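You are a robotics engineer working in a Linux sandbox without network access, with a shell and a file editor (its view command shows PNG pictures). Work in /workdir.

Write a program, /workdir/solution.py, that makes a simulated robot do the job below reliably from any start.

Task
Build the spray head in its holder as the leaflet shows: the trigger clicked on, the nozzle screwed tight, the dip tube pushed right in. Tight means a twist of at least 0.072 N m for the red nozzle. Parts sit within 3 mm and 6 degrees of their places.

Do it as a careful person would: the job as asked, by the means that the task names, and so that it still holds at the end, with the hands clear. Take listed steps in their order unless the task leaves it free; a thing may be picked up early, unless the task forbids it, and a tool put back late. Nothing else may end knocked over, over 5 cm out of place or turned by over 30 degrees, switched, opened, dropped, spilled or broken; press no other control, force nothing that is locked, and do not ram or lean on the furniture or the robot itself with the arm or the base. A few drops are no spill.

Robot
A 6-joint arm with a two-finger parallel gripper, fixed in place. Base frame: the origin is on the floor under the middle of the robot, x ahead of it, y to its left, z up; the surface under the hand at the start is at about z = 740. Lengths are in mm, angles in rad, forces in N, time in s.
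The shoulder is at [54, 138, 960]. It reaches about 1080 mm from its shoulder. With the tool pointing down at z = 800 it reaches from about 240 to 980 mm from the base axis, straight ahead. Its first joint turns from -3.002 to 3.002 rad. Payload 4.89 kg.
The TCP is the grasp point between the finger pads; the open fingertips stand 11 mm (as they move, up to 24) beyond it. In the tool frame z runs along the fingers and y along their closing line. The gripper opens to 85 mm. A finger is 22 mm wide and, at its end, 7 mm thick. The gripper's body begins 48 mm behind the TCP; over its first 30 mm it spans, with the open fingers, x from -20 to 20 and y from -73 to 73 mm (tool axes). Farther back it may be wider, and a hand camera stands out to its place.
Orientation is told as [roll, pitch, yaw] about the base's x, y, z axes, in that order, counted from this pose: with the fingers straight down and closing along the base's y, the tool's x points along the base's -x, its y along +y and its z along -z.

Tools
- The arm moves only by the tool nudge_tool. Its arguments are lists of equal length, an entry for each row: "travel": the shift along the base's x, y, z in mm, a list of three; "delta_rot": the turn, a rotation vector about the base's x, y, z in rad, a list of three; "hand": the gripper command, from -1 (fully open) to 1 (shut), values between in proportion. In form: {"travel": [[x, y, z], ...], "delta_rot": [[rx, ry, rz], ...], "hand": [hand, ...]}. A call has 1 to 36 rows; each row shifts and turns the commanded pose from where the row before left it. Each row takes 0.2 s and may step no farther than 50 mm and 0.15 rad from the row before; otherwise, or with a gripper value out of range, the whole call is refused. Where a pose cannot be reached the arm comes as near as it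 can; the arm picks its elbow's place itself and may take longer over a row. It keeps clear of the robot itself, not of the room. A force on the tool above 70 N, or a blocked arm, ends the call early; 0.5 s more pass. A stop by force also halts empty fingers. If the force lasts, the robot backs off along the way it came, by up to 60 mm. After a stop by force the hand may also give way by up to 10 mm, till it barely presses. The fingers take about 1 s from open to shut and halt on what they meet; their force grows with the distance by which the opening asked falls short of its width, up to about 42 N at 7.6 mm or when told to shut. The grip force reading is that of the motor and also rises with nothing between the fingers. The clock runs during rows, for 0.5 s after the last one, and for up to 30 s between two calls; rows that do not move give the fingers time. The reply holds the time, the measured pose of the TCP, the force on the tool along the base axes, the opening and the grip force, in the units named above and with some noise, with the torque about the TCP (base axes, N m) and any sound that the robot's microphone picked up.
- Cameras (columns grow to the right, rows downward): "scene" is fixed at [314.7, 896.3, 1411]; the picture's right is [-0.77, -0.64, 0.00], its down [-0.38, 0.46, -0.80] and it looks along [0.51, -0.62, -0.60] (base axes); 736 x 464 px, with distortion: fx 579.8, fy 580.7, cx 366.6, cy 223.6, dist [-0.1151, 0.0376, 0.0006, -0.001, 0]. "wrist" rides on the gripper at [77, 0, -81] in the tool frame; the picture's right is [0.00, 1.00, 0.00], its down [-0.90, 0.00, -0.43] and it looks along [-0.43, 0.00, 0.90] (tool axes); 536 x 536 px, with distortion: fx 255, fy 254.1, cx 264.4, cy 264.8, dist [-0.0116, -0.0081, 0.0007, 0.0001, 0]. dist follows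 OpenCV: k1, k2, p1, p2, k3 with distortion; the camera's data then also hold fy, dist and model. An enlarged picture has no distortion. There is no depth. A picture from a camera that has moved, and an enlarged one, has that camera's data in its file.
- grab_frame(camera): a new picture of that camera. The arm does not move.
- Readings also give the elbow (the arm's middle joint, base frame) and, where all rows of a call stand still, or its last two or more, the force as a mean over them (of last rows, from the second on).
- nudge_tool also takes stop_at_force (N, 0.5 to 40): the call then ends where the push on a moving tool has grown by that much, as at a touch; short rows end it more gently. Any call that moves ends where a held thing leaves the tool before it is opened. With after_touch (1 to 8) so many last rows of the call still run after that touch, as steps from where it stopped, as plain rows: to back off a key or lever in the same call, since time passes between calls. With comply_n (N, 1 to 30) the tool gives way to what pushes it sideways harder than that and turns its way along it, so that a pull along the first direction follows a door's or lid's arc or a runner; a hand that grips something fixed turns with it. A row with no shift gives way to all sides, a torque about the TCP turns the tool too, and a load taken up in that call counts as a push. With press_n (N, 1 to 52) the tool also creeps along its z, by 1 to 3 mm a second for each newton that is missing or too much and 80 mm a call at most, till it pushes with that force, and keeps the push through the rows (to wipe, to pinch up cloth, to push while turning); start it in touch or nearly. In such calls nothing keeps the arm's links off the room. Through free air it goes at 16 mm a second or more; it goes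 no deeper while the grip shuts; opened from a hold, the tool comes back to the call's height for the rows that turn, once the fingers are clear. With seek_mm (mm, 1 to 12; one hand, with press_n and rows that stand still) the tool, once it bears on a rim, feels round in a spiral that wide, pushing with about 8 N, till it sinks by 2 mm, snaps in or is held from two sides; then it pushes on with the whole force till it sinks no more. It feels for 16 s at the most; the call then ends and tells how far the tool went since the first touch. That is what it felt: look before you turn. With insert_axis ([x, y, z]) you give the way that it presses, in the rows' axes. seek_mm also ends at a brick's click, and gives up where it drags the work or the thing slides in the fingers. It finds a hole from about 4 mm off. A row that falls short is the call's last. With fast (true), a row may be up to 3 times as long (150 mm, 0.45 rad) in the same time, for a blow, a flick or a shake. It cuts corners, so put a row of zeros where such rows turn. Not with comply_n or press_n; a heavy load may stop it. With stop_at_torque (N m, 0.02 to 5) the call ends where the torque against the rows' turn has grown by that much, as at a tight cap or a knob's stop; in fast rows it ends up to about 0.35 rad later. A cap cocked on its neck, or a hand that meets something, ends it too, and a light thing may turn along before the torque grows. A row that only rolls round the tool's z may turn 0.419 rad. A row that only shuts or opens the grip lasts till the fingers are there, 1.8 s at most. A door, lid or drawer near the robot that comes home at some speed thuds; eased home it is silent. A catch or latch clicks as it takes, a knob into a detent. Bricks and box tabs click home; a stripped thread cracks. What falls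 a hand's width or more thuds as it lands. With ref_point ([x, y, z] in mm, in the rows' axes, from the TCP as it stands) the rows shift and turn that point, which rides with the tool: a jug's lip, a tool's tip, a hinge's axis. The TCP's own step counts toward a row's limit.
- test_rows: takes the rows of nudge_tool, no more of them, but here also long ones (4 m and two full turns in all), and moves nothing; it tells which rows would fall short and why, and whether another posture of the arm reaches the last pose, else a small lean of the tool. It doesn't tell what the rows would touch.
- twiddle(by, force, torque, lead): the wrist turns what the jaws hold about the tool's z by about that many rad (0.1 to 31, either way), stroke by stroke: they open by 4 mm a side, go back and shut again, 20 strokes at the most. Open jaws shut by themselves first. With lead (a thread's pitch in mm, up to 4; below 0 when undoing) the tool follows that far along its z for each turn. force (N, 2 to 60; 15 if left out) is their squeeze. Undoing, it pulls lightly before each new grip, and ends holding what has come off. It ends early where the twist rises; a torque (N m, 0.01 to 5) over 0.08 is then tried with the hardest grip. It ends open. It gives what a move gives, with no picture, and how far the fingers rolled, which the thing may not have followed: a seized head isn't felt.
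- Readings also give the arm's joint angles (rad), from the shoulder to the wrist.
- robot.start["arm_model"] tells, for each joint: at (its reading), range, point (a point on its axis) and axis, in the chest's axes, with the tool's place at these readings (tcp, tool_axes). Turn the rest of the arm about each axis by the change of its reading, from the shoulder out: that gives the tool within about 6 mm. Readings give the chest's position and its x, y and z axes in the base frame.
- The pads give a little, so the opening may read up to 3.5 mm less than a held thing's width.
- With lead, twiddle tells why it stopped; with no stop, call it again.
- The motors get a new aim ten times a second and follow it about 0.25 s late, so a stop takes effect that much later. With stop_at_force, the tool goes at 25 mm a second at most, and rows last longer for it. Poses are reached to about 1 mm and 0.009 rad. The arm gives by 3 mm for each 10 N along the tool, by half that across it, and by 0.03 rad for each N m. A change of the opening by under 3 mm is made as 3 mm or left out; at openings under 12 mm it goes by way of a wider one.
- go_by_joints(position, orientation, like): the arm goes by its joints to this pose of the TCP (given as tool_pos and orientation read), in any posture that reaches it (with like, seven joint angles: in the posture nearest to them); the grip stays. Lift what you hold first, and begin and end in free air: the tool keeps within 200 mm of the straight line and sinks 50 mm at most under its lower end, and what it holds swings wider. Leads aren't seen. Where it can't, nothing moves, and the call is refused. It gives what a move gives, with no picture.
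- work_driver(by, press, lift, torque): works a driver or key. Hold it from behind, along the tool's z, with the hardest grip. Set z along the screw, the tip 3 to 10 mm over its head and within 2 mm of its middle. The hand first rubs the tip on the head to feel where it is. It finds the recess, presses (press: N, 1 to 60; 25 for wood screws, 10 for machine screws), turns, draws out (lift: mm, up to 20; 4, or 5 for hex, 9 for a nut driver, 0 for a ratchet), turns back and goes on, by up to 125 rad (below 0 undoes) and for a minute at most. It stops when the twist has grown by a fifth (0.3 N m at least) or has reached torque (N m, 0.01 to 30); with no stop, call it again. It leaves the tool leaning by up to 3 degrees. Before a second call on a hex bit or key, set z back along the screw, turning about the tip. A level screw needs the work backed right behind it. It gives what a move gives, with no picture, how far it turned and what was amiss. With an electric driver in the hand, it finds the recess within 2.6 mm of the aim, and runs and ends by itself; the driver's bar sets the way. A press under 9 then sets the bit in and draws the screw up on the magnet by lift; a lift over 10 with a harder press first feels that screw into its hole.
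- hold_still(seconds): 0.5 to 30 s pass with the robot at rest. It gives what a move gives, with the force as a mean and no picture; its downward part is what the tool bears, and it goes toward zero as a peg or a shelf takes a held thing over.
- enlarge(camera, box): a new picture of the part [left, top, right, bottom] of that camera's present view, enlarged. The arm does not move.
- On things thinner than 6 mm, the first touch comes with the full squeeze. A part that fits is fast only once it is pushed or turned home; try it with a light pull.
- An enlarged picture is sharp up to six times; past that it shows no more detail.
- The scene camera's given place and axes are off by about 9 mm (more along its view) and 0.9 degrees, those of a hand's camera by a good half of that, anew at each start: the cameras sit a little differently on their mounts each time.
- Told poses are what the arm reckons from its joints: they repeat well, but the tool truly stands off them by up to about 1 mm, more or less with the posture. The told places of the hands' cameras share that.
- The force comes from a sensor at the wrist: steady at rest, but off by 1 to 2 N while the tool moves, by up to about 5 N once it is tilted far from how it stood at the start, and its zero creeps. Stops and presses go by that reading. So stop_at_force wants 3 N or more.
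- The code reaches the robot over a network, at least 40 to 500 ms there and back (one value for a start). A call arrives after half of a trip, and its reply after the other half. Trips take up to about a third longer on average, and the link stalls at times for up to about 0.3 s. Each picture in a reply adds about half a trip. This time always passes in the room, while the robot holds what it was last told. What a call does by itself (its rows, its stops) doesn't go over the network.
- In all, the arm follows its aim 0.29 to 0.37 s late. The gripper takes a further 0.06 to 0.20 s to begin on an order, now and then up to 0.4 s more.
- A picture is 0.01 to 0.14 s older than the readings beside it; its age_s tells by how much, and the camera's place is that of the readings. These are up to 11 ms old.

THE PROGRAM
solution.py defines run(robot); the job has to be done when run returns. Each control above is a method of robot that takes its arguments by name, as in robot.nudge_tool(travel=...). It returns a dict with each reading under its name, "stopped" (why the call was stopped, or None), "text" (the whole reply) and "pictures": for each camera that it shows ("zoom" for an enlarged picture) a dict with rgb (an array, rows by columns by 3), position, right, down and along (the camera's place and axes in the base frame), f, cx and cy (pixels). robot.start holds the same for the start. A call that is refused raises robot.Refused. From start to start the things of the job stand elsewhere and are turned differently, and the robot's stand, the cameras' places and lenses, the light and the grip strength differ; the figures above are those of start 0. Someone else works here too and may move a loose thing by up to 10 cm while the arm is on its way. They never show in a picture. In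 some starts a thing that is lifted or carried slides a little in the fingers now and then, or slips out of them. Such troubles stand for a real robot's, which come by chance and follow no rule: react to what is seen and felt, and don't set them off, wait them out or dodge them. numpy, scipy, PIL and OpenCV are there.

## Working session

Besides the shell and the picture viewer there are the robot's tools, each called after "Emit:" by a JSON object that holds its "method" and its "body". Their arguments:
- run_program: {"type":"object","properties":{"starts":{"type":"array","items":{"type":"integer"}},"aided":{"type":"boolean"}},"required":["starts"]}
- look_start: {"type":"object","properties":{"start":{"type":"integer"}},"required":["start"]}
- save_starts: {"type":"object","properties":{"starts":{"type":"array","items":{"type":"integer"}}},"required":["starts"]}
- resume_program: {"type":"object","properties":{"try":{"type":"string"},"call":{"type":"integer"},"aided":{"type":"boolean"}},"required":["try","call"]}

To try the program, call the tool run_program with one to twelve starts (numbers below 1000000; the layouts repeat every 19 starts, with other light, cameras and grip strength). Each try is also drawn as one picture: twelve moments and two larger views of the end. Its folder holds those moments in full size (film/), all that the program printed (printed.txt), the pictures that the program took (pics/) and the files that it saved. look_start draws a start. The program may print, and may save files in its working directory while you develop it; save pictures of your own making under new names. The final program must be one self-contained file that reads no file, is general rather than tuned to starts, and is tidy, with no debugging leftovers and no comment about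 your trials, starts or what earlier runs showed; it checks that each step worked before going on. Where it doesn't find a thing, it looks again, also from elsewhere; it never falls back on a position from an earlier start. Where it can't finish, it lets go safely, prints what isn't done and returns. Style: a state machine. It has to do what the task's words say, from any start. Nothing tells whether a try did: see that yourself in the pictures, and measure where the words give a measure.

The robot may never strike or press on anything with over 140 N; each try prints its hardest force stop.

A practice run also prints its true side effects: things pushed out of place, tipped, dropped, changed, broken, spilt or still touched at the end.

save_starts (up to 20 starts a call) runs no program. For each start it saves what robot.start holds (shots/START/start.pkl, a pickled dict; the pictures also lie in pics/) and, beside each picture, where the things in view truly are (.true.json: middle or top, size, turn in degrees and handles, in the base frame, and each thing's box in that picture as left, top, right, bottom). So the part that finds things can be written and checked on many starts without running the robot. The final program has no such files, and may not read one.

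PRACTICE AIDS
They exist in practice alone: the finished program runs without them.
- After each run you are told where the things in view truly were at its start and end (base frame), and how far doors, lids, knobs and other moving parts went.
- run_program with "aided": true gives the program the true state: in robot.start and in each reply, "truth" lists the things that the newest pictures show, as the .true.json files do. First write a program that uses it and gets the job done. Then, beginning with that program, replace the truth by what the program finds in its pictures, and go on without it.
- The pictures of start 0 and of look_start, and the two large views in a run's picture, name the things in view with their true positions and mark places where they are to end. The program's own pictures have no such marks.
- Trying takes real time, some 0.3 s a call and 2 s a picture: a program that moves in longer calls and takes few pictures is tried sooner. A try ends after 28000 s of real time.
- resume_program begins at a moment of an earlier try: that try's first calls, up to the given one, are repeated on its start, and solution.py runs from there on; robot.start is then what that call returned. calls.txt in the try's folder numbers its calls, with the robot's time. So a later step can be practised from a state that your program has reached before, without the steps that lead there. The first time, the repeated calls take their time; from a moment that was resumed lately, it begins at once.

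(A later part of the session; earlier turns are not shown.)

```bash
cd /workdir; cat src/d_arm.py src/e_plan.py
```

```text
# ---------------------------------------------------------------- the arm

SHOULDER = np.array([60.0, 0.0, 960.0])
NOZZLE_PITCH = 2.0


def hand_command(width):
    return float(np.clip(1 - width / 42.6, -1, 1))


Posture = namedtuple("Posture", "base stretch roll sideways joints")


def posture(hand):
    """Base angle, shoulder-to-wrist distance, wrist roll, sideways lean and wrist joint places for a hand pose."""
    axis = hand[:3, 2]
    wrist = hand[:3, 3] - 242.2 * axis
    base = heading(wrist - SHOULDER) - np.arcsin(134 / max(norm((wrist - SHOULDER)[:2]), 135))
    side = np.array([-np.sin(base), np.cos(base), 0])
    knuckle = unit(np.cross(side, axis))
    level = np.cross(axis, knuckle)
    roll = np.arctan2(np.cross(level, hand[:3, 1]) @ axis, level @ hand[:3, 1])
    joints = wrist + np.cumsum([0 * side, 99.7 * knuckle, -67 * side, -67 * side], 0)
    return Posture(base, norm(joints[-1] - SHOULDER), roll, axis @ side, joints)


def reachable(hand):
    arm = posture(hand)
    return 300 < arm.stretch < 809 and abs(arm.roll) < 2.95 and abs(arm.sideways) < 0.8 and hand[2, 2] < -0.6


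def split(hand):
    """A hand's orientation as a swing of its axis from straight down and a yaw inside the wrist's range."""
    axis = hand[:3, 2]
    swing = np.cross(-UP, axis)
    swing *= angle_between(-UP, axis) / max(norm(swing), 1e-9)
    base, _, roll, *_ = posture(hand)
    yaw = heading(-(turn(*-swing) @ hand)[:3, 0])
    return np.r_[hand[:3, 3], swing, base - roll + wrap(yaw - base + roll)]


def between(start, goal, step, turn_step=0.13):
    """Poses from start (left out) to goal, along a straight line."""
    a, b = split(start), split(goal)
    n = int(np.ceil(max(norm(b[:3] - a[:3]) / step, (norm(b[3:6] - a[3:6]) + abs(b[6] - a[6])) / turn_step, 1)))
    return [shift(*s[:3]) @ turn(*s[3:6]) @ hand_at((0, 0, 0), s[6]) for s in np.linspace(a, b, n + 1)[1:]]


class Arm:
    """Moves in absolute poses, the grip, and the wrist camera."""

    def __init__(self, robot):
        self.robot = robot
        self.reading = robot.start
        self.aim = self.pose
        self.command = hand_command(self.width)
        self.mount = CAMERA_ON_HAND
        self.clicks = 0
        picture = robot.start["pictures"]["wrist"]
        self.lens = picture["f"], np.array([picture["cx"], picture["cy"]]), np.array(picture["rgb"].shape[1::-1])

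    @property
    def pose(self):
        T = shift(*self.reading["tool_pos"])
        T[:3, :3] = Rotation.from_euler("xyz", self.reading["orientation"]).as_matrix()
        return T @ hand_at((0, 0, 0))

    @property
    def width(self):
        return self.reading["width"]

    @property
    def force(self):
        return np.array(self.reading["wrist_force"])

    def follow(self, poses, **options):
        """Runs through the poses, one a row. Returns why the arm stopped early, or None."""
        poses = [shift(*(pose[:3, 3].round(1) - pose[:3, 3])) @ pose for pose in poses]  # rows count in 0.1 mm
        for first in range(0, len(poses), 36):
            part = [self.aim] + poses[first:first + 36]
            self.reading = self.robot.nudge_tool(
                travel=[(b - a)[:3, 3].tolist() for a, b in zip(part, part[1:])],
                delta_rot=[rotvec(b @ inv(a)).tolist() for a, b in zip(part, part[1:])],
                hand=[self.command] * (len(part) - 1), **options)
            self.clicks += any(sound in str(self.reading.get("heard")) for sound in ("snap", "click"))
            if self.reading["stopped"]:
                self.aim = self.pose
                return self.reading["stopped"]
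            self.aim = part[-1]
        return None

    def move(self, *goals, step=40.0):
        """Moves through free air, and makes sure that the hand got there."""
        poses = [self.aim]
        for goal in goals:
            upright = norm((goal - poses[-1])[:2, 3]) < 2
            poses += between(poses[-1], goal, min(step, 15) if upright else step) + [goal]
        stopped = self.follow(poses[1:])
        if stopped or norm((self.pose - goals[-1])[:3, 3]) > 4:
            self.aim = self.pose
            raise Setback(f"a move fell short ({stopped})")
        self.aim = shift(*(0.25 * (self.pose - self.aim)[:3, 3]).round(1)) @ self.aim  # keeps track of any drift

    def give_way(self, way):
        """Takes away the push along a direction."""
        self.follow([shift(*way * ((self.pose - self.aim)[:3, 3] @ way)) @ self.aim])

    def feel(self, offset, step=1.5):
        """Shifts the hand slowly, as far as the offset or a touch. Returns how far short a touch has left it.

        The force reading is only steady at rest, so a stop counts once a small further push meets resistance.
        """
        start, goal, way, free = self.aim, shift(*offset) @ self.aim, unit(offset), self.force
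        for _ in range(5):
            stopped = self.follow(between(self.aim, goal, step) + [goal], stop_at_force=6)
            if stopped:
                self.aim = shift(*(way * ((self.pose - start)[:3, 3] @ way)).round(1)) @ start
                self.follow([shift(*1.3 * way) @ self.aim])
            if (free - self.force) @ way > 2 or norm(free - self.force) > 5:
                self.give_way(way)
                break
            if not stopped or (goal - self.aim)[:3, 3] @ way < 0.3:
                return 0.0
        return max((goal - self.pose)[:3, 3] @ way, 0.0)

    def press(self, way, force, travel):
        """Pushes on in small steps until a click, or up to this force or travel. Returns whether it met the force."""
        start, free, clicks, push = self.pose, self.force, self.clicks, 0.0
        while self.clicks == clicks and push < force and (self.pose - start)[:3, 3] @ way < travel:
            if self.follow([shift(*way * (0.8 - 0.8 * way[2])) @ self.aim] * 2):
                break
            push = (free - self.force) @ way
            dbg('press', (self.pose - start)[:3, 3], push, self.force, self.reading['ft_torque'], self.width)  #DBG
        self.give_way(way)
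        return push >= force

    def screw(self, angle, torque):
        """Turns what is held along its thread (back, if angle < 0). Returns whether the twist reached the torque."""
        self.reading = self.robot.twiddle(by=angle, force=15, torque=torque, lead=float(np.copysign(NOZZLE_PITCH, angle)))
        dbg('twiddled', {k: self.reading.get(k) for k in ('stopped', 'heard', 'fingers rolled', 'strokes', 'width')})  #DBG
        self.aim, self.command = self.pose, hand_command(self.width)
        return "torque asked" in str(self.reading["stopped"])

    def set_grip(self, width):
        self.command = hand_command(width)
        self.follow([self.aim])

    def look(self, point, radius):
        """An enlarged picture of a ball round a point."""
        q = apply(inv(self.pose @ self.mount), point)
        f, centre, size = self.lens
        half = np.clip(f * radius * norm(q) / q[2] ** 2, size.min() / 12, size.min() / 2)
        middle = np.clip(f * q[:2] / q[2] + centre, half, size - half)
        box = [int(round(edge)) for edge in (*(middle - half), *(middle + half))]
        return View(self.robot.enlarge(camera="wrist", box=box)["pictures"]["zoom"], self.mount, self.width)


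# ---------------------------------------------------------------- grasps and free room

# hand: its pose in the part's frame; fits: whether the part can be built in while held like this;
# flaw: how much less firm it is than a grip in the middle of the pads.
Grasp = namedtuple("Grasp", "hand width fits flaw")
Hold = namedtuple("Hold", "merit pose grasp opening")
SPINS = np.arange(24) * np.pi / 12

# Stances in which a part is put down, and stances from which it topples into the first of them.
PUT_DOWN = {name: kind.stances[:2 if kind.is_round else 1] for name, kind in KINDS.items()}
TOPPLING = {"trigger": [turn(0.8, 0, 0) @ ON_BELLY, turn(-0.8, 0, 0) @ ON_BELLY, turn(0, 1.64, 0)]}


def leaning(lean, spin=0.0):
    return turn(0, 0, spin) @ turn(0, -lean, 0)


def pinches(point, width, frame=UPRIGHT, depth=0.0, offsets=(0,), fits=False):
    """Grasps that come down a frame's z and close along its y, with the fingertips at a depth beyond a point.

    There are two (the camera on either side) for each offset of the pads from that point.
    """
    hand = shift(*point) @ frame @ backed(hand_at((0, 0, 0)), tip_reach(width) - depth)
    return [Grasp(hand @ shift(offset, 0, 0) @ turn(0, 0, side), width, fits and not offset, 1.5 * bool(offset))
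            for offset in offsets for side in (0, np.pi)]


def round_grasps(radius, length, depth):
    """From above, slanted (to stand it up or lay it down), across and end to end."""
    top, middle, width = (0, 0, length - depth), (0, 0, length / 2), 2 * radius
    slant, reach = min(9.4, length - 8.8), min(radius - 1.6, 5)
    total = SHAPES["piston"].corners[:, 2].max() if radius == 7.6 else length
    return (pinches(top, width, offsets=(0, 7.5, -7.5), fits=True)[::2]
            + pinches(top, width, leaning(0.35))
            + pinches((radius - 9.2, 0, slant), width, leaning(np.pi / 4))
            + pinches((radius - 9.2, 0, length - slant), width, leaning(3 * np.pi / 4))
            + pinches(middle, width, leaning(np.pi / 2), reach, (0, length / 2 + 3, -length / 2 - 3))
            + pinches((0, 0, total / 2), total, leaning(np.pi / 2) @ turn(0, 0, np.pi / 2), reach, (0, 8, -8)))


def possible(name, grasps):
    """Those grasps in which nothing but the pads touches the part."""
    return [grasp for grasp in grasps
            if box_gap(apply(inv(grasp.hand), SHAPES[name].skin), hand_boxes(grasp.width + 1, grasp.width + 6)) > 0]


GRASPS = {name: possible(name, [grasp for group in groups for grasp in group]) for name, groups in {
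    "body": [pinches((-3, 0, 20), 24, leaning(lean), fits=abs(lean) < 0.4) for lean in np.arange(-8, 8) * 0.39]
    + [pinches((0, 0, 54), 15, leaning(lean, spin)) for lean in (0.4, 0.8, 1.57, 2.2) for spin in SPINS[::2]],
    "spring": [round_grasps(5.6, 13.6, 6)],
    "piston": [round_grasps(7.6, 18, 4.5)],
    "trigger": [pinches((-8, 0, 4), 23.2, leaning(lean), fits=True) for lean in (0, 0.18, 0.367)]
    + [pinches((-8, 0, 6.6), 23.2, leaning(lean), 2) for lean in (-0.3, 0.9, 1.57, 2.9, 3.34, 3.8)]
    + [pinches((-7, 0, 5), 23.2, leaning(2.49))]
    + [pinches((x, 0, 14.8), 15, leaning(lean), 4) for x in (17, 27) for lean in (-0.2, 0.3, 0.8)]
    + [pinches((x, 0, z), 5.2, leaning(slope) @ side, -1.5)
       for x, z, slope in ((17, 14.8, 0.01), (37.2, 17.4, 0.26)) for side in ON_SIDE],
    "pin": [round_grasps(4, 20, 4.2)],
    "nozzle": [round_grasps(10.5, 22, 13)],
    "tube": [pinches((0, 0, along), 6, leaning(np.pi / 2), 3, fits=along == 49) for along in (49, 25, 37, 62, 76, 93, 110)],
}.items()}


def likenesses(name, pose):
    """The poses in which a part looks the same."""
    if not KINDS[name].is_round:
        return [pose]
    axis = pose[:3, 2]
    level = placed(pose[:3, 3], heading(axis), angle_between(axis, UP))
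    ends = [level]
    if name in ("spring", "pin"):
        ends.append(level @ shift(*2 * SHAPES[name].middle) @ turn(np.pi, 0, 0))
        ends[1] = ends[1] if abs(axis[2]) > 0.7 else ends[1]
    return [end @ turn(0, 0, spin) for end in ends for spin in (SPINS if abs(axis[2]) > 0.5 else [0])]


class Space:
    """The free room between the known things, leaving out the one that is to be handled."""

    def __init__(self, world, without=None):
        self.world = world
        self.points = np.concatenate([apply(pose, SHAPES[name].skin[(name == "board") * SHAPES[name].skin[:, 2] >= 0])
                                      for name, pose in world.poses.items() if name != without])

    def over_ground(self, hand, boxes):
        corners = boxes[:, list(product((0, 1), (2, 3), (4, 5)))].reshape(-1, 3)
        corners = apply(hand, np.r_[corners, corners * (1, -1, 1)])
        return (corners[:, 2] - self.world.ground(corners, 2)).min()

    def gap(self, hand, boxes):
        """How near the hand and the wrist come to the things, up to 15 mm."""
        local = apply(inv(hand), self.points)
        local[:, 1] = abs(local[:, 1])
        low, high = boxes[:, ::2], boxes[:, 1::2]
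        local = local[((local > low.min(0) - 15) & (local < high.max(0) + 15)).all(1)][:, None]
        gap = norm(np.maximum(low - local, local - high).clip(0), axis=2).min(initial=15)
        joints = posture(hand).joints
        tall = self.points[self.points[:, 2] > joints[:, 2].min() - 80]
        return min(gap, norm(tall[:, None] - joints, axis=2).min(initial=80) - 65, joints[:, 2].min() - 65 - BOARD_Z)

    def best_hold(self, poses, grasp, least=2.0):
        """The pose at which the hand has most room for this grasp and can come straight down to it, or None."""
        best = None
        for pose in poses:
            hand = pose @ grasp.hand
            if not (reachable(hand) and reachable(raised(hand, 30))):
                continue
            arm = posture(hand)
            ease = -0.5 * abs(arm.roll) - 3 * angle_between(hand[:3, 2], -UP) - max(0, arm.stretch - 790) / 10
            for spare in (9, 5.5):
                opening = max(grasp.width + spare, 13)
                boxes, room = hand_boxes(grasp.width, opening), min(spare, 7)
                if self.over_ground(hand, boxes) < -0.7:
                    continue
                for height in (0, 6, 15, 30, 55):
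                    if room >= least and (best is None or room + ease > best.merit):
                        room = min(room, self.gap(raised(hand, height), boxes))
                if room >= least and (best is None or room + ease > best.merit):
                    best = Hold(room + ease, pose, grasp, opening)
        return best

    def route(self, start, goal, boxes):
        """Waypoints that go up, across and down, as low as is clear."""
        far = norm((goal - start)[:2, 3]) > 40
        for level in np.arange(min(start[2, 3], goal[2, 3]), 1100, 12):
            ends = [raised(pose, max(0, level - pose[2, 3])) for pose in (start, goal)]
            for middle in ([], [self.detour(*ends)]):
                way = [ends[0]] + middle + [ends[1]]
                poses = [ends[0]] + [pose for a, b in zip(way, way[1:]) for pose in between(a, b, 15)]
                if all(posture(pose).stretch < 813 and self.over_ground(pose, boxes) > (35 if far else 8)
                       for pose in poses) and all(self.gap(pose, boxes) > 9 for pose in poses):
                    return [pose for pose, before in zip(way + [goal], [start] + way) if not np.allclose(pose, before)]
        raise Setback("there is no clear way")

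    @staticmethod
    def detour(start, goal):
        """A pose half way, drawn toward the robot."""
        poses = [start] + between(start, goal, 15)
        middle = poses[len(poses) // 2]
        return shift(*unit((SHOULDER - middle[:3, 3]) * (1, 1, 0)) * 90) @ middle

    def viewpoint(self, point, height, back, left, boxes):
        """A hand pose from which the camera sees a point; it backs toward the robot as far as need be."""
        yaw = heading(point - SHOULDER) - 0.15
        for more, lean in product(range(0, 300, 15), (0, 0.15, 0.3, 0.45, 0.6)):
            hand = hand_at((0, 0, 0), yaw, lean)
            eye = apply(placed((*point[:2], BOARD_Z), yaw), (-back - more, left, height))
            hand[:3, 3] = eye - apply(hand, CAMERA_ON_HAND[:3, 3])
            across, down, along = apply(inv(hand @ CAMERA_ON_HAND), point)
            if (-0.62 < down / along < 0.05 and abs(across) < 0.55 * along and reachable(hand)
                    and self.over_ground(hand, boxes) > 40 and self.gap(hand, boxes) > 14):
                return hand
        raise Setback("there is no place to look from")

    def holds(self, poses, grasps, least=2.0):
        """The holds that these grasps allow, the best first."""
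        return sorted(filter(None, (self.best_hold(poses, grasp, least) for grasp in grasps)), key=lambda hold: -hold.merit)

    def resting_places(self, name, near, count=4):
        """Poses in which a part could be put down on the board, with room round it and within easy reach."""
        kind, shape = KINDS[name], SHAPES[name]
        things = cKDTree(self.points[self.points[:, 2] > BOARD_Z + 1, :2])
        spots = apply(self.world.poses["board"], [(x, y, 0) for x in range(-90, 91, 15) for y in range(-260, 261, 15)])
        merit = (np.minimum(things.query(spots[:, :2])[0], 85) - 0.05 * norm(spots - near, axis=1)
                 - 0.5 * (norm(spots[:, :2], axis=1) - 780).clip(0))
        chosen, poses = [], []
        for spot in spots[np.argsort(-merit)]:
            if len(chosen) < count and all(norm(spot - other) > 60 for other in chosen):
                chosen.append(spot)
        for spot, stance in product(chosen, kind.stances[:2 if kind.is_round else 1]):
            for yaw in SPINS[:1] if kind.is_round and stance is UPRIGHT else SPINS[::2]:
                pose = self.world.standing(name, turn(0, 0, yaw) @ stance, spot)
                points = apply(pose, shape.skin[::5])
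                if things.query(points[:, :2])[0].min() > 12 and self.world.beyond_board(points).max() < -10:
                    poses.append(pose)
        return poses

    def regrasp(self, name, holds, wanted):
        """One of the holds and a place to put the part down, on the way to one of the wanted grasps."""
        near = holds[0].pose[:3, 3]
        places = [likenesses(name, pose) for pose in self.resting_places(name, near)]
        for _ in range(3):
            useful = [(next_holds[0].merit, poses) for poses in places for next_holds in [self.holds(poses, wanted)] if next_holds]
            useful = sorted(useful, key=lambda entry: -entry[0])[:16]
            options = [(hold.merit + place.merit + merit, hold, place) for hold in holds[:10] for merit, poses in useful
                       for place in self.holds(poses, [hold.grasp])]
            if options:
                return max(options, key=lambda option: option[0])[1:]
            wanted = [grasp for grasp in GRASPS[name] if any(self.best_hold(poses, grasp) for _, poses in useful[:5])]
        raise Setback(f"there is no way to turn the {name} round")
```

```bash
cd /workdir; cat src/f_job.py
```

```text
# ---------------------------------------------------------------- the job

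# seat: the part's final pose on its base. Counted out along the seat's z, it stands free of the base
# at clear and is set on at loose. mouth: the piece of the base that it is lined up with (middle, radius).
Step = namedtuple("Step", "part base seat clear loose mouth")
CYLINDER_MOUTH, BARREL_MOUTH = (CYLINDER_TOP[:3, 3], 15), (BARREL_TOP[:3, 3], 14)
STEPS = [
    Step("body", "holder", shift(-77.2, 0, 24.3), 10, 0, None),
    Step("spring", "body", shift(24, 0, 20), 24, 17.8, CYLINDER_MOUTH),
    Step("piston", "body", shift(24, 0, 33.6), 10.4, 0, CYLINDER_MOUTH),
    Step("trigger", "body", shift(11.5, 0, 46.4), 25.6, 1.2, BARREL_MOUTH),
    Step("pin", "body", shift(0, 0, 57.7), 14.3, 0, BARREL_MOUTH),
    Step("nozzle", "body", shift(0, 0, 60), 18, 4.7, BARREL_MOUTH),
    Step("tube", "holder", shift(-77.2, 0, 24.3) @ COLLAR @ shift(0, 0, 8), 27, 5, None),
]
SIDESTEPS = [(0, 0), (0, 0.7), (0, -0.7), (1, 0), (-1, 0), (0, 1.4), (0, -1.4), (1.8, 0.4), (-1.8, -0.4)]
OPEN = 85.0
NOZZLE_TORQUE = 0.12
MOST_SETBACKS = 14


class Job:
    """The state machine: each state is a method that returns the next one."""

    def __init__(self, robot):
        self.arm = Arm(robot)
        self.world = World(board_in_scene(robot.start["pictures"]["scene"]).pose)
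        self.built = []
        self.held = None                # the part's pose in the hand's frame
        self.hold = self.place = None   # where it is gripped, and where it is let go
        self.direct = False             # whether that place is its seat
        self.fastened = False           # whether the click, the twist or the push has been felt
        self.holder_known = False
        self.setbacks = self.surveys = 0

    def run(self):
        state = self.calibrate
        state = getattr(self, 'resumed', state)  #DBG
        while state:
            dstate(self, state)  #DBG
            try:
                state = state()
            except (Setback, self.arm.robot.Refused) as setback:
                last_resorts = {self.give_up: self.set_free, self.set_free: None}
                state = last_resorts.get(state, self.after_setback(setback, self.recover))

    def after_setback(self, what, state):
        """The state to go on with, unless too much has gone wrong."""
        print(f"setback: {what}")
        self.setbacks += 1
        return state if self.setbacks <= MOST_SETBACKS else self.give_up

    @property
    def step(self):
        return STEPS[len(self.built)] if len(self.built) < len(STEPS) else None

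    @property
    def seat(self):
        return self.world.poses[self.step.base] @ self.step.seat

    @property
    def out(self):
        """How far the held part is from its seat, along the way in."""
        return (inv(self.seat) @ self.arm.pose @ self.held)[2, 3]

    @property
    def loose_things(self):
        return [name for name in KINDS if name not in self.built and (self.held is None or name != self.step.part)]

    @property
    def gripping(self):
        return self.held is not None and -4 < self.arm.width - self.hold.grasp.width < 1.5

    def over_seat(self, out, dx=0.0, dy=0.0):
        """The hand pose that holds the part this far out from its seat."""
        return self.seat @ shift(dx, dy, out) @ self.place.pose @ inv(self.held)

    # ---- moving and looking

    def boxes(self):
        boxes = hand_boxes(self.arm.width, self.arm.width)
        if self.held is not None:
            corners = apply(self.held, SHAPES[self.step.part].corners)
            (left, _, back), (right, _, front) = corners.min(0), corners.max(0)
            boxes = np.r_[boxes, [(left, right, 0, abs(corners[:, 1]).max(), back, front)]]
        return boxes

    def travel(self, goal):
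        self.arm.move(*Space(self.world).route(self.arm.aim, goal, self.boxes()) or [goal])

    def look_at(self, point, radius, height, back=0, left=0):
        self.travel(Space(self.world).viewpoint(point, height, back, left, self.boxes()))
        return self.arm.look(point, radius)

    def outline(self, view, name, focus=None):
        """A shot of one thing: the picture, with the other things marked as standing in the way."""
        view = copy(view)
        point = self.world.middle(name) if name in self.world.poses else self.arm.pose[:3, 3]
        view.focus = focus
        view.blockers = view.blockers + [(SHAPES[other], pose) for other, pose in self.world.poses.items()
                                         if other in KINDS and other != name and norm(self.world.middle(other) - point) < 150]
        if self.held is not None and name != self.step.part:
            view.blockers.append((SHAPES[self.step.part], view.hand @ self.held))
        return view, SHAPES[name]

    def study(self, name):
        """Looks at a thing from three sides, and updates its pose and those of its close neighbours."""
        world, shape = self.world, SHAPES[name]
        wides = [self.look_at(world.middle(name), shape.radius + 100, 250)]
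        for other in self.loose_things:
            if other in world.poses and (other == name or other != "holder" and wides[0].shows(wides[0].project(world.middle(other)))):
                world.recheck(wides[0], other)
        if name not in world.poses:
            raise Setback(f"the {name} is not where it was")
        point, radius = world.middle(name), shape.radius + 8
        close = [other for other in self.loose_things if other in world.poses and "holder" not in (name, other)
                 and other != name and world.distance(name, other) < 40]
        views = [self.arm.look(point, radius)]
        for left in (95, -95):
            views.append(self.look_at(point, radius, 220, 70, left))
            wides += [self.arm.look(point, shape.radius + 80)] if close else []
        rough = sorted(world.spot(views[0], name), key=lambda fit: -fit.support)
        rough = [fit.pose for fit in rough if norm(apply(fit.pose, shape.middle) - point) < 20][:6]
        seen = [self.outline(view, name)[0] for view in views] if self.built and name == "holder" else views
        fits = [world.settle(name, seen, pose, close=True) for pose in rough + [world.poses[name]]]
        dbg('study', name, close, [f"{f.support:.2f}/{f.pose[2, 2]:.2f}/{world.height(name, f.pose):.1f}" for f in fits])  #DBG
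        best = max(fits, key=lambda fit: fit.support - world.unlikeliness(name, fit.pose))
        dov(name, views, [(shape, best.pose)])  #DBG
        if best.support < 0.55:
            world.mirages.append((name, point))
            world.forget(name)
            raise Setback(f"what looked like the {name} is something else")
        world.put(name, world.levelled(name, seen, best.pose))
        dbg('  levelled', pp(world.poses[name]), 'middle', world.middle(name), tr(name))  #DBG
        for other in close:
            fit = world.settle(other, wides, world.poses[other], close=True)
            if fit.support - world.unlikeliness(other, fit.pose) > 0.6:
                world.put(other, fit.pose)

    def confirm(self, view, name, focus=None):
        """Corrects a thing's place on its level from one close picture; it must not have moved far."""
        pose = self.world.poses[name]
        turns = focus is None and not (KINDS[name].is_round and abs(pose[2, 2]) > 0.7)
        fit = locate([self.outline(view, name, focus)], pose, (2, 2, 0, 0, 0, 0.02 * turns))
        dbg('confirm', name, focus is not None, round(fit.support, 2), (fit.pose - pose)[:3, 3], rotvec(fit.pose @ inv(pose))[2])  #DBG
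        dov('confirm' + name, [self.outline(view, name, focus)[0]], [(SHAPES[name], fit.pose)])  #DBG
        if fit.support < 0.45:
            raise Setback(f"the {name} has moved")
        self.world.put(name, fit.pose)

    def check_in_hand(self, view):
        """Measures how the part sits between the pads: as it was gripped, or slid and tipped."""
        name = self.step.part
        shape = SHAPES[name]
        views = [self.arm.look(apply(self.arm.pose @ self.held, end), radius + 12) for end, radius in shape.ends] or [view]
        shots = [(self.outline(view, name)[0].in_frame(view.hand), shape) for view in views]
        firm = locate(shots, self.held, (2, 0.3, 0, 0.01, 0, 0.02))
        slid = locate(shots, self.held, (5, 0.3, 6, 0.01, 0.15, 0.02))
        for fit in (firm, slid):  #DBG
            dbg('in hand', name, round(fit.support, 2), apply(fit.pose, shape.middle) - apply(self.held, shape.middle), rotvec(fit.pose @ inv(self.held)))  #DBG
        fit = slid if slid.support > firm.support + 0.12 else firm
        dov('hand' + name, [s[0] for s in shots], [(shape, fit.pose)])  #DBG
        if fit.support < 0.4:
            raise Setback(f"the {name} has slid in the fingers")
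        self.held = fit.pose

    def line_up(self, wanted, point, radius, measure):
        """Brings the hand to the pose that wanted() gives, by pictures to which measure() is applied."""
        for _ in range(3):
            before = wanted()
            measure(self.arm.look(point, radius))
            dbg('line up', (wanted() - before)[:3, 3], rotvec(wanted() @ inv(before)))  #DBG
            self.arm.move(wanted())
            if norm((wanted() - before)[:3, 3]) < 1.2:
                break

    def let_go(self, pose):
        """Opens the fingers round a part that now rests at this pose, and lifts them clear of it."""
        name, arm = self.step.part, self.arm
        arm.set_grip(self.place.opening)
        self.held = None
        self.world.put(name, pose)
        if arm.feel(UP * (self.clearance(arm.aim, name) + 5), 4):
            raise Setback(f"the fingers caught on the {name}")
        arm.set_grip(OPEN)

    def clearance(self, hand, name):
        """How far the hand must rise for the fingertips to be well above a thing."""
        top = apply(self.world.poses[name], SHAPES[name].corners)[:, 2].max()
        return max(top + 10 + 11 * abs(hand[2, 0]) - apply(hand, (0, 0, 24))[2], 10)

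    def draw_out(self):
        """Takes the held part off its seat, if it is on it, along the way in."""
        step, arm = self.step, self.arm
        if step.base not in self.world.poses:
            return
        offset = (inv(self.seat) @ arm.pose @ self.held)[:3, 3]
        if norm(offset[:2]) < 6 and -10 < offset[2] < step.clear + 2:
            if step.part == "nozzle" and offset[2] < step.loose - 1:
                arm.screw(-20, 3 * NOZZLE_TORQUE)
                arm.set_grip(0)
            if arm.feel(self.seat[:3, 2] * max(step.clear + 3 - self.out, 1), 2):
                raise Setback(f"the {step.part} is stuck")

    def retreat(self):
        """Lifts the hand clear of everything, with the part if it still has it."""
        arm = self.arm
        if self.held is not None:
            self.holder_known = False
            if self.gripping:
                self.draw_out()
            else:
                name, self.held = self.step.part, None
                self.world.put(name, self.world.standing(name, KINDS[name].stances[0], arm.pose[:3, 3]))
                arm.set_grip(self.hold.opening)
        arm.feel(UP * np.clip(BOARD_Z + 160 - arm.pose[2, 3], 2, 80), 4)
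        if self.held is None:
            arm.set_grip(OPEN)

    def resting_place(self):
        """The best place to put the held part down."""
        name, space = self.step.part, Space(self.world)
        places = [place for pose in space.resting_places(name, self.arm.pose[:3, 3])
                  for place in space.holds(likenesses(name, pose), [self.hold.grasp])]
        if not places:
            raise Setback(f"there is no place to put the {name} down")
        return max(places, key=lambda place: place.merit)

    # ---- states

    def calibrate(self):
        """Finds where the camera truly sits on the hand, from pictures of the pads."""
        shots = []
        for width in (70, 30):
            self.arm.set_grip(width)
            view = self.arm.look(apply(self.arm.pose, (5, 0, 5)), width / 2 + 22)
            view = view.in_frame(view.hand)
            view.blockers = []
            shots.append((view, pads(self.arm.width)))
        self.arm.set_grip(OPEN)
        rough = search(shots, np.eye(4), (14, 12, 16, 0, 0, 0), 4)
        fit = refine(shots, rough, np.array((10, 10, 10, 0.03, 0.03, 0.03)), (9, 7, 5, 3, 2.5, 2.5))
        dbg('calibration', fit.support)  #DBG
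        if fit.support < 0.7:
            raise Setback("the pads do not show clearly")
        self.arm.mount = inv(fit.pose) @ self.arm.mount
        return self.survey

    def survey(self):
        """Looks over the whole workplace for the things that are missing, each time from other places."""
        world = self.world
        height, back, left = [(320, 30, 0), (300, 90, 60), (340, 0, -60)][self.surveys % 3]
        self.surveys += 1
        tiles = [(-100, -240), (-100, 0), (-100, 240), (90, 240), (90, 0), (90, -240)]
        views = [self.look_at(apply(world.poses["board"], (x, y, 0)), 150 + 20 * min(self.surveys - 1, 2), height, back, left)
                 for x, y in tiles]
        world.learn_fixtures(views)
        world.scan(views, [name for name in self.loose_things if name not in world.poses])
        dbg('survey', {n: world.middle(n).round() for n in world.poses})  #DBG
        for name in ("holder", self.step.part):
            if name in self.loose_things and name not in world.poses:
                world.mirages = []
                raise Setback(f"the {name} is not to be seen")
        return self.find

    def find(self):
        names = ["holder"] * (not self.holder_known) + [self.step.part] * (self.held is None)
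        if any(name not in self.world.poses for name in names):
            return self.survey
        for name in names:
            self.study(name)
            self.holder_known = True
        return self.plan if self.held is None else self.replan

    def seat_places(self, space, grasps):
        """The holds at the seat that these grasps allow. Their poses are counted from the seat."""
        lifted = raised(self.seat @ shift(0, 0, self.step.loose), 1.5)
        poses = [pose for pose in likenesses(self.step.part, lifted) if pose[:3, 2] @ lifted[:3, 2] > 0.9]
        places = space.holds(poses, [grasp for grasp in grasps if grasp.fits], 1.0)
        if self.step.part == "tube":  # the camera sees most from the filter's side
            places = [place for place in places if place.grasp.hand[2, 0] > 0] or places
        return [place._replace(pose=inv(lifted) @ place.pose) for place in places]

    def plan(self):
        """Chooses a grasp with which the part can be built in, or else a place where it can be gripped anew."""
        name = self.step.part
        space, poses = Space(self.world, name), likenesses(name, self.world.poses[name])
        places = self.seat_places(space, GRASPS[name])
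        pairs = [(hold, place) for place in places for hold in space.holds(poses, [place.grasp])]
        self.direct = bool(pairs)
        if pairs:
            self.hold, self.place = max(pairs, key=lambda pair: pair[0].merit + pair[1].merit)
        else:
            holds = space.holds(poses, GRASPS[name]) or space.holds(poses, GRASPS[name], 0.3)
            if not holds or not places:
                raise Setback(f"there is no room to grip the {name}")
            self.hold, self.place = space.regrasp(name, holds, [place.grasp for place in places])
        dbg('plan', self.direct, [g is self.hold.grasp for g in GRASPS[name]].index(True), self.hold.merit, self.hold.opening, pp(self.hold.pose @ self.hold.grasp.hand), self.place.merit, pp(self.place.pose @ self.place.grasp.hand))  #DBG
        return self.pick

    def replan(self):
        """With the part in the hand after a setback: tries its seat once more, or else puts it down."""
        places = self.seat_places(Space(self.world), [self.hold.grasp]) if self.direct else []
        self.direct = False
        self.place = places[0] if places else self.resting_place()
        return self.carry if places else self.put_down

    def pick(self):
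        name, arm, world, hold = self.step.part, self.arm, self.world, self.hold
        world.put(name, hold.pose)
        hover = self.clearance(hold.pose @ hold.grasp.hand, name)

        def above():
            return raised(world.poses[name] @ hold.grasp.hand, hover)

        arm.set_grip(min(hold.opening + 10, OPEN))
        self.travel(above())
        self.line_up(above, world.middle(name), SHAPES[name].radius + 8, lambda view: self.confirm(view, name))
        arm.set_grip(hold.opening)
        drop = min(hover, Space(world).over_ground(above(), hand_boxes(hold.grasp.width, hold.opening)) - 1.4)
        if arm.feel(-UP * drop, 3):
            raise Setback(f"the fingers met something on the way down to the {name}")
        arm.set_grip(0)
        dbg('gripped', arm.width, arm.reading['grip_force'], arm.force, arm.reading['ft_torque'])  #DBG
        self.held = inv(raised(above(), -drop)) @ world.poses[name]
        if not self.gripping:
            raise Setback(f"the {name} is not between the fingers")
        world.forget(name)
        self.draw_out()
        arm.move(raised(arm.aim, 25))
        return self.carry if self.direct else self.put_down

    def put_down(self):
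        """Rests the part on the board, to be gripped anew."""
        name, arm = self.step.part, self.arm
        hover = 8 + SHAPES[name].radius / 4
        self.travel(raised(self.place.pose, hover) @ inv(self.held))
        if not self.gripping:
            raise Setback(f"the {name} has left the fingers")
        arm.feel(-UP * (hover - 7), 3) or arm.feel(-UP * 11, 1)
        dbg('put down', (arm.pose @ self.held - self.place.pose)[:3, 3])  #DBG
        self.let_go(self.place.pose)
        return self.find

    def carry(self):
        """Brings the part over its seat and lines it up there."""
        step, arm = self.step, self.arm
        lift = 40 if step.part == "tube" else 5

        def above():
            return raised(self.over_seat(step.clear + 3), lift)

        def measure(view):
            self.check_in_hand(view)
            self.confirm(view, step.base, step.mouth)

        self.travel(raised(above(), 25))
        if not self.gripping:
            raise Setback(f"the {step.part} has left the fingers")
        if arm.feel(-UP * 25, 3):
            raise Setback(f"the {step.part} met something above its seat")
        self.line_up(above, apply(self.seat, (0, 0, step.clear)), {"body": 45, "trigger": 45, "tube": 130}.get(step.part, 30), measure)
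        if arm.feel(-UP * lift):
            raise Setback(f"the {step.part} met something above its seat")
        return self.insert

    def insert(self):
        """Eases the part in. Where it lands on a rim, it is lifted off and tried a little to the side."""
        step, arm, way = self.step, self.arm, -self.seat[:3, 2]
        out, arm.clicks = step.clear + 3, 0
        for dx, dy in SIDESTEPS:
            arm.move(self.over_seat(out, dx, dy))
            touched = arm.feel(way * (out - step.loose + 2.5 * (step.part != "spring")), 1)
            dbg('insert', dx, dy, touched, 'out', self.out, arm.force)  #DBG
            if not self.gripping:
                raise Setback(f"the {step.part} has left the fingers")
            if self.out < step.loose + 3:
                self.fastened = True
                return {"trigger": self.click_trigger, "nozzle": self.screw_nozzle, "tube": self.push_tube}.get(step.part, self.release)
            out = self.out + 2
            arm.move(self.over_seat(out, dx, dy))
        raise Setback(f"the {step.part} does not go in")

    def click_trigger(self):
        if not self.arm.clicks:
            self.arm.press(-self.seat[:3, 2], 32, 5)
        self.fastened = self.arm.clicks > 0
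        return self.release

    def screw_nozzle(self):
        self.fastened = self.arm.screw(25, NOZZLE_TORQUE)
        return self.release

    def push_tube(self):
        """Pushes the tube to the bottom of its socket, with less force than would slide the holder."""
        self.fastened = self.arm.press(-self.seat[:3, 2], 7, 10)
        return self.release

    def release(self):
        self.let_go(self.seat @ self.place.pose)
        return self.inspect

    def inspect(self):
        """Makes sure by pictures that the part sits in its place. If it sits badly, it is fitted anew."""
        step, world = self.step, self.world
        name, shape = step.part, SHAPES[step.part]
        for places in (((0, 0), (70, 95), (70, -95)), ((20, 25), (120, 40), (20, -70))):
            views = [self.look_at(world.middle(name), shape.radius + 12, 230, back, left) for back, left in places]
            base = locate([self.outline(view, step.base) for view in views], world.poses[step.base], (2, 2, 0, 0, 0, 0.02))
            dbg('base', base.support, (base.pose - world.poses[step.base])[:3, 3], rotvec(base.pose @ inv(world.poses[step.base]))[2])  #DBG
            if base.support > 0.5:
                world.put(step.base, base.pose)
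            shots = [self.outline(view, name) for view in views]
            home = self.seat @ self.place.pose
            fit = locate(shots, slide(shots, home, 20) if shape.ends else home, (2.5, 2.5, 2.5, 0.03, 0.03, 0.03))
            offset = inv(home) @ fit.pose
            across, along = np.split(apply(offset, shape.middle) - shape.middle, [2])
            dbg('AFTER', name, fit.support, world.presence(shots, name, fit.pose), across, along, np.arccos(offset[2, 2]), self.fastened, tr(name), tr('body'))  #DBG
            dov('after' + name, [s[0] for s in shots], [(shape, fit.pose)])  #DBG
            if (self.fastened and world.presence(shots, name, fit.pose) > 0.42
                    and norm(across) < 3 and norm(along) < 2.2 and offset[2, 2] > np.cos(0.1)):
                world.mount(name, step.base, fit.pose)
                self.built.append(name)
                return self.find if self.step else self.finish
        fits = [locate(shots, home @ shift(0, 0, out), (4, 4, 4, 0.2, 0.2, 0.1)) for out in (3, 8, 13)]
        fit = max([fit] + fits, key=lambda fit: world.presence(shots, name, fit.pose))
        if world.presence(shots, name, fit.pose) > 0.42:
            world.put(name, fit.pose)
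            return self.after_setback(f"the {name} is not home", self.plan)
        world.forget(name)
        raise Setback(f"the {name} is not in its place")

    def finish(self):
        """A last look at the whole head."""
        views = [self.look_at(self.world.middle("body"), 70, 260, 70, left) for left in (95, -95)]
        amiss = []
        for name in ("body", "trigger", "nozzle"):
            shots = [self.outline(view, name) for view in views]
            fit = locate(shots, self.world.poses[name], (2, 2, 1, 0, 0, 0.02))
            dbg('FINAL', name, fit.support, self.world.presence(shots, name, fit.pose), tr(name))  #DBG
            amiss += [name] * int(self.world.presence(shots, name, fit.pose) < 0.42)
        dbg('FINAL', tr('holder'), tr('tube'))  #DBG
        print("not done, out of place: " + ", ".join(amiss) if amiss else "done: the spray head is built")

    def recover(self):
        """Gets the hand into free air, with the part if it still has it."""
        self.retreat()
        return self.find if self.surveys else self.calibrate

    def give_up(self):
        print("not done: " + ", ".join(step.part for step in STEPS[len(self.built):]))
        self.retreat()
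        if self.held is not None:
            self.place = self.resting_place()
            self.put_down()

    def set_free(self):
        """The last resort: lowers what the hand holds until it rests, lets go and moves clear."""
        if self.gripping:
            self.arm.feel(-UP * (self.arm.pose[2, 3] - TABLE_Z), 3)
            self.arm.set_grip(self.hold.opening)
        self.arm.feel(UP * 80, 4)
```

```bash
cd /workdir; cat dev/dbg.py dev/mk.py dev/ed.py dev/rep.py dev/lg.py dev/ld2.py dev/ds.py dev/mkdata.py dev/sh.py dev/t_carve.py; ls runs | tail -30; ls data | wc -l; du -sh runs data
```

```text
# ---- development helpers
import pickle as _pickle, time as _time, os as _os
np.set_printoptions(precision=2, suppress=True, linewidth=170)
_G = dict(n=0, truth={}, robot=None, k=0)
def dbg(*a):
    print(f"[{_G['n']}]", *[round(float(x), 3) if isinstance(x, (float, np.floating)) else x for x in a])
def pp(T):
    return f"{T[:3,3]} x->{np.degrees(heading(T[:3,0])):.1f} z{np.array2string(T[:3,2],precision=3)}"
def tr(name):
    t = _G['truth'].get(name)
    return '' if t is None else f"TRUE {t['centre']} yaw {t['yaw']} tilt {t['tilt']}"
def dov(tag, views, items):
    ims = []
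    for v in views:
        im = np.ascontiguousarray(v.rgb).copy()
        for shape, pose in items:
            for u, w in v.edges(shape, pose, 300)[1]:
                im[int(round(w)), int(round(u))] = (255, 255, 0)
        ims.append(im)
    _G['k'] += 1
    cv2.imwrite(f"ov{_G['k']:03d}_{_G['n']}_{tag}.jpg", np.hstack(ims)[..., ::-1], [1, 92])
class _Rec:
    def __init__(s, robot):
        s._r = robot; s.start = robot.start; s.Refused = robot.Refused; s.log = [('start', {}, s._plain(robot.start))]
    def _plain(s, r):
        d = {k: v for k, v in r.items() if k != 'pictures'}
        d['pictures'] = {c: dict(p) for c, p in r.get('pictures', {}).items()}
        for t in r.get('truth') or []: _G['truth'][t['name'].split()[-1]] = t
        return d
    def __getattr__(s, name):
        def call(**k):
            r = getattr(s._r, name)(**k); _G['n'] += 1
            s.log.append((name, k, s._plain(r)))
            if r.get('stopped'): dbg('  stopped:', r['stopped'])
            for line in r['text'].splitlines():
                if 'sound' in line or 'hear' in line: dbg('  TEXT', line)
            return r
        return call
    def save(s):
        _pickle.dump(s.log, open('log.pkl', 'wb'))

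_KLASSES = {}
def _plainify(x):
    if isinstance(x, tuple) and hasattr(x, '_fields'): return ('__nt__', type(x).__name__, [_plainify(v) for v in x])
    if type(x).__name__ in ('Arm', 'World'): return ('__ob__', type(x).__name__, {k: _plainify(v) for k, v in x.__dict__.items() if k not in ('robot', 'reading')})
    if isinstance(x, list): return [_plainify(v) for v in x]
    if isinstance(x, dict): return {k: _plainify(v) for k, v in x.items()}
    return x
def _revive(x):
    if isinstance(x, tuple) and len(x) == 3 and isinstance(x[0], str) and x[0] == '__nt__': return globals()[x[1]](*[_revive(v) for v in x[2]])
    if isinstance(x, tuple) and len(x) == 3 and isinstance(x[0], str) and x[0] == '__ob__':
        o = object.__new__(globals()[x[1]]); o.__dict__.update({k: _revive(v) for k, v in x[2].items()}); return o
    if isinstance(x, list): return [_revive(v) for v in x]
    if isinstance(x, dict): return {k: _revive(v) for k, v in x.items()}
    return x
_STATES = {}
def dstate(job, state):
    dbg('STATE', state.__name__, job.step.part if job.step else '', f"t={job.arm.reading['time']:.0f}")
    reading = {k: v for k, v in job.arm.reading.items() if k not in ('pictures', 'truth')}
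    _STATES[_G['n']] = _STATES.get(_G['n']) or _pickle.dumps((state.__name__, _plainify({k: v for k, v in job.__dict__.items() if k != 'resumed'}), reading))
RESUME = None
def run(robot):
    robot = _Rec(robot)
    try:
        if RESUME:
            import base64
            _G['n'] = RESUME[0]
            name, data, reading = _pickle.loads(base64.b64decode(RESUME[1]))
            job = object.__new__(Job); job.__dict__.update(_revive(data))
            job.arm.robot = robot; job.arm.reading = reading; job.arm.__dict__.setdefault("clicks", 0)
            job.resumed = getattr(job, RESUME[2] or name)
        else:
            job = Job(robot)
        job.run()
    finally:
        robot.save(); _pickle.dump(_STATES, open('states.pkl', 'wb'))
#!/usr/bin/env python3
"""mk.py [-x extra.py] [RUN CALL [state]]: builds solution.py"""
import sys,glob,pickle,base64
a=sys.argv[1:]; extra=[]
while a and a[0]=='-x': extra.append(a[1]); a=a[2:]
src=''.join(open(f).read() for f in sorted(glob.glob('/workdir/src/*.py'))+['/workdir/dev/dbg.py']+extra)
if a:
    S=pickle.load(open(glob.glob(f'/workdir/runs/{a[0]}*/states.pkl')[0],'rb'))
    src+=f"\nRESUME = ({int(a[1])}, {base64.b64encode(S[int(a[1])])!r}, {a[2] if len(a)>2 else None!r})\n"
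open('/workdir/solution.py','w').write(src); compile(src,'s','exec')
def sub(f,a,b,n=1):
    f={'a':'src/a_geom.py','b':'src/b_fit.py','c':'src/c_world.py','d':'src/d_arm.py','e':'src/e_plan.py','f':'src/f_job.py'}.get(f,f)
    s=open(f).read(); assert s.count(a)>=1,(f,a)
    assert n!=1 or s.count(a)==1,('ambiguous',f,a)
    open(f,'w').write(s.replace(a,b))
#!/usr/bin/env python3
import sys,glob,re,pickle,os,numpy as np
for d in sorted(sum([glob.glob(f'/workdir/runs/{a}*') for a in sys.argv[1:]],[]),key=lambda d:(d.split('/')[-1][:3],int(d.split('start')[-1]))):
    txt=open(d+'/printed.txt').read(); s=int(d.split('start')[-1])
    lines=txt.strip().splitlines()
    st=re.findall(r'\[(\d+)\] STATE (\w+) (\w*) t=(\d+)',txt)
    print('==',os.path.basename(d),'layout',s%19,'calls',st[-1][0] if st else '','t',st[-1][3] if st else '','| put_downs',[x[2] for x in st if x[1]=='put_down'],'|',[l for l in lines if l.startswith(('done','not done'))] or lines[-1][:100])
    last=''
    for l in lines:
        m=re.match(r'\[(\d+)\]',l)
        if m: last=m[1]
        if l.startswith('setback'): print('    ',last,l[:150])
        if re.search('thud|crack',l) : print('    ',l[:150])
    try:
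        L=pickle.load(open(d+'/log.pkl','rb')); T={}
        for x in L:
            for t in x[2].get('truth') or []: T[t['name'].split()[-1]]=t
        h=T['holder']; a=np.radians(h['yaw']); R=np.array([[np.cos(a),np.sin(a),0],[-np.sin(a),np.cos(a),0],[0,0,1]])
        want=dict(body=(-52.2,0,37),spring=(-53.2,0,28),piston=(-53.2,0,47),trigger=(-44.5,0,62),pin=(-77.2,0,69),nozzle=(-77.2,0,72),tube=(48.3,0,17))
        print('     off:',' '.join(f"{k}{(R@(np.array(T[k]['centre'])-h['centre'])-v).round().astype(int)}".replace('  ',' ') for k,v in want.items() if k in T))
    except Exception as e: pass
#!/usr/bin/env python3
"""lg.py RUN a b [name...]: the calls a..b"""
import sys,pickle,glob,numpy as np
np.set_printoptions(precision=1,suppress=True,linewidth=200)
d=glob.glob(f'/workdir/runs/{sys.argv[1]}')[0]
L=pickle.load(open(d+'/log.pkl','rb')); off=min(pickle.load(open(d+'/states.pkl','rb')))
for n in range(int(sys.argv[2]),int(sys.argv[3])+1):
    if n-off>=len(L): break
    name,k,r=L[n-off]
    tr=[f"{t['name'].split()[-1]}{t['centre']} y{t['yaw']} t{t['tilt']}" for t in r.get('truth') or [] if t['name'].split()[-1] in sys.argv[4:]]
    if name=='nudge_tool': print(n,'rows',len(k['travel']),np.sum(k['travel'],0),'h%.2f'%k['hand'][0],'F' if 'stop_at_force' in k else '','->',r['tool_pos'],r['wrist_force'],'w',r['width'],r.get('heard') or '',(r['stopped'] or '')[:45],*tr)
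    else: print(n,name,r.get('width',''),*tr)
import pickle,glob,sys,os,numpy as np,cv2
def full():
    ns={}
    src=''.join(open(f).read() for f in sorted(glob.glob('/workdir/src/*.py'))+['/workdir/dev/dbg.py'])
    open('/tmp/lib_all.py','w').write(src)
    exec(compile(src,'/tmp/lib_all.py','exec'),ns); return ns
class Try:
    def __init__(s,ns,run):
        s.ns=ns; s.dir=glob.glob(f'/workdir/runs/{run}')[0]
        s.L=pickle.load(open(s.dir+'/log.pkl','rb')); s.S=pickle.load(open(s.dir+'/states.pkl','rb'))
        s.off=min(s.S)
    def job(s,n):
        name,data,reading=pickle.loads(s.S[n]); job=object.__new__(s.ns['Job']); job.__dict__.update(s.ns['_revive'](data)); job.arm.reading=reading
        s.mount=job.arm.mount
        return job
    def rec(s,n): return s.L[n-s.off][2]
    def view(s,n):
        w=[x[2]['width'] for x in s.L[:n-s.off+1] if 'width' in x[2]][-1]
        return s.ns['View'](s.rec(n)['pictures']['zoom'],s.mount,w)
    def truth(s,n,name):
        for x in s.L[:n-s.off+1][::-1]:
            for t in x[2].get('truth') or []:
                if t['name'].split()[-1]==name: return t
def draw(v,items,box=None,k=1,count=600):
    im=np.ascontiguousarray(v.rgb)
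    x0,y0,x1,y1=box or (0,0,*v.size)
    im=cv2.resize(im[y0:y1,x0:x1],None,fx=k,fy=k,interpolation=cv2.INTER_CUBIC)
    for it in items:
        px=v.edges(it[0],it[1],count)[1] if not isinstance(it,np.ndarray) else v.project(it)
        for u,w in px: cv2.circle(im,(int(round((u-x0+.5)*k-.5)),int(round((w-y0+.5)*k-.5))),1 if k>1 else 0,(255,255,0),-1)
    return im[...,::-1]
import sys,glob,pickle,os,cv2,numpy as np
sys.path.insert(0,'/workdir/dev')
from ld2 import *
ns=full()
def case(f):
    D=pickle.load(open(f,'rb')); views=[]
    for p,w in D['pics']:
        p=dict(p); p['rgb']=cv2.imdecode(p['rgb'],1); views.append(ns['View'](p,D['mount'],w))
    world=ns['_revive'](D['world'])
    return D['name'],world,views[:3],views[3],D['truth'],D['built']
def files(*pats): return sorted(sum([glob.glob(f'/workdir/data/{p}') for p in pats],[]))
def sheet(tiles,c,out='/tmp/a.jpg',k=1):
    tiles=list(tiles)
    while len(tiles)%c: tiles.append(np.zeros_like(tiles[0]))
    S=np.vstack([np.hstack(tiles[i:i+c]) for i in range(0,len(tiles),c)])
    cv2.imwrite(out,cv2.resize(S,None,fx=k,fy=k,interpolation=cv2.INTER_AREA),[1,90])
#!/usr/bin/env python3
"""mkdata.py RUNGLOB...: saves the study triples to data/"""
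import sys,re,glob,pickle,os,cv2,numpy as np
sys.path.insert(0,'/workdir/dev')
from ld2 import *
ns=full()
for d in sorted(sum([glob.glob(f'/workdir/runs/{a}') for a in sys.argv[1:]],[])):
    if not os.path.exists(d+'/states.pkl'): continue
    T=Try(ns,os.path.basename(d))
    txt=open(d+('/debug.txt' if os.path.exists(d+'/debug.txt') else '/printed.txt')).read()
    for m in re.finditer(r'\[(\d+)\] study (\w+) \[(.*?)\]',txt):
        n,name,close=int(m[1]),m[2],bool(m[3])
        en=[k for k in range(T.off+1,n+1) if T.L[k-T.off][0]=='enlarge'][-(6 if close else 4):]
        ks=[en[1],en[2],en[4 if close else 3]]
        s=max(k for k in T.S if k<en[0]); job=T.job(s)
        pics=[]
        for k in ks+[en[0]]:
            p=dict(T.rec(k)['pictures']['zoom']); p['rgb']=cv2.imencode('.png',np.asarray(p['rgb']))[1]
            pics.append((p,[x[2]['width'] for x in T.L[:k-T.off+1] if 'width' in x[2]][-1]))
        pickle.dump(dict(name=name,pics=pics,mount=job.arm.mount,world=ns['_plainify'](job.world),truth=T.truth(n,name),built=job.built),open(f'/workdir/data/{name}_{os.path.basename(d).replace("_start","s")}_{n}.pkl','wb'))
#!/usr/bin/env python3
"""sh.py RUN pattern... : sheet of overlays -> /tmp/a.jpg"""
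import sys,glob,cv2,numpy as np,os
run=glob.glob(f'/workdir/runs/{sys.argv[1]}*')[0]
tiles=[]
for p in sys.argv[2:]:
    for f in sorted(glob.glob(f'{run}/{p}')):
        im=cv2.imread(f)
        if im.shape[0]!=536: im=cv2.resize(im,(536,536*im.shape[0]//im.shape[1])); im=np.vstack([im,np.zeros((536-im.shape[0],536,3),np.uint8)]) if im.shape[0]<536 else im[:536]
        for k in range(im.shape[1]//536):
            t=im[:,k*536:(k+1)*536].copy(); cv2.putText(t,os.path.basename(f)[:28],(4,16),0,.55,(0,255,255),1); tiles.append(t)
tiles=tiles[:12]; c=3 if len(tiles)<=9 else 4
while len(tiles)%c: tiles.append(np.zeros_like(tiles[0]))
S=np.vstack([np.hstack(tiles[i:i+c]) for i in range(0,len(tiles),c)])
if c==4: S=cv2.resize(S,None,fx=.75,fy=.75,interpolation=cv2.INTER_AREA)
cv2.imwrite('/tmp/a.jpg',S); print(len(tiles))
import sys,time; sys.path.insert(0,'/workdir/dev')
from ds import *
globals().update(ns)
tiles=[]
for f in files(*sys.argv[1:]):
    name,w,views,wide,t,b=case(f); shape=SHAPES[name]
    t0=time.time()
    point=views[0].on_level(views[0].size/2,BOARD_Z+shape.radius/2*(name!='tube')+5)
    blobs=[Blob(v,sum(w.masks(v,name)),point) for v in views]
    poses=carve(blobs,shape,point,KINDS[name].is_round)[:5]
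    t1=time.time()
    shots=[(v,shape) for v in views]
    fits=[locate(shots,p,(2,2,3,0.1,0.1,0.1)) for p in poses]
    if shape.ends: fits=[locate(shots, slide(shots, fit.pose, 8), (2, 2, 2, .03,.03, 0.02)) for fit in fits]
    def cost(p): return np.mean([b.misfit(apply(p,shape.landmarks)) for b in blobs])
    n=np.array([sum(len(v.edges(shape,x.pose,450)[0]) for v in views) for x in fits]); n=n/n.mean()
    rate=[(fit.support-0.35)*m-0.7*cost(fit.pose)-w.unlikeliness(name,fit.pose) for fit,m in zip(fits,n)]
    k=int(np.argmax(rate)); p=fits[k].pose
    print(os.path.basename(f)[:-4],k,' '.join(f"{r:.2f}({x.support:.2f}/{cost(x.pose):.2f}/{x.pose[2,2]:.1f})" for r,x in sorted(zip(rate,fits),key=lambda e:-e[0])[:3]),'err',(apply(p,shape.middle)-t['centre']).round(1),'tilt %.0f/%d'%(np.degrees(np.arccos(p[2,2])),t['tilt']),'h%.1f'%w.height(name,p),'%.1f %.1f'%(t1-t0,time.time()-t1))
007_start36
007_start37
008_start0
009_start6
010_start6
011_start6
012_start6
013_start6
014_start6
015_start6
016_start21
016_start23
016_start6
017_start6
018_start6
019_start23
020_start21
021_start21
022_start38
022_start39
022_start40
022_start41
022_start42
022_start43
022_start44
022_start45
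022_start46
022_start47
022_start48
022_start49
223
3.1G	runs
277M	data
```

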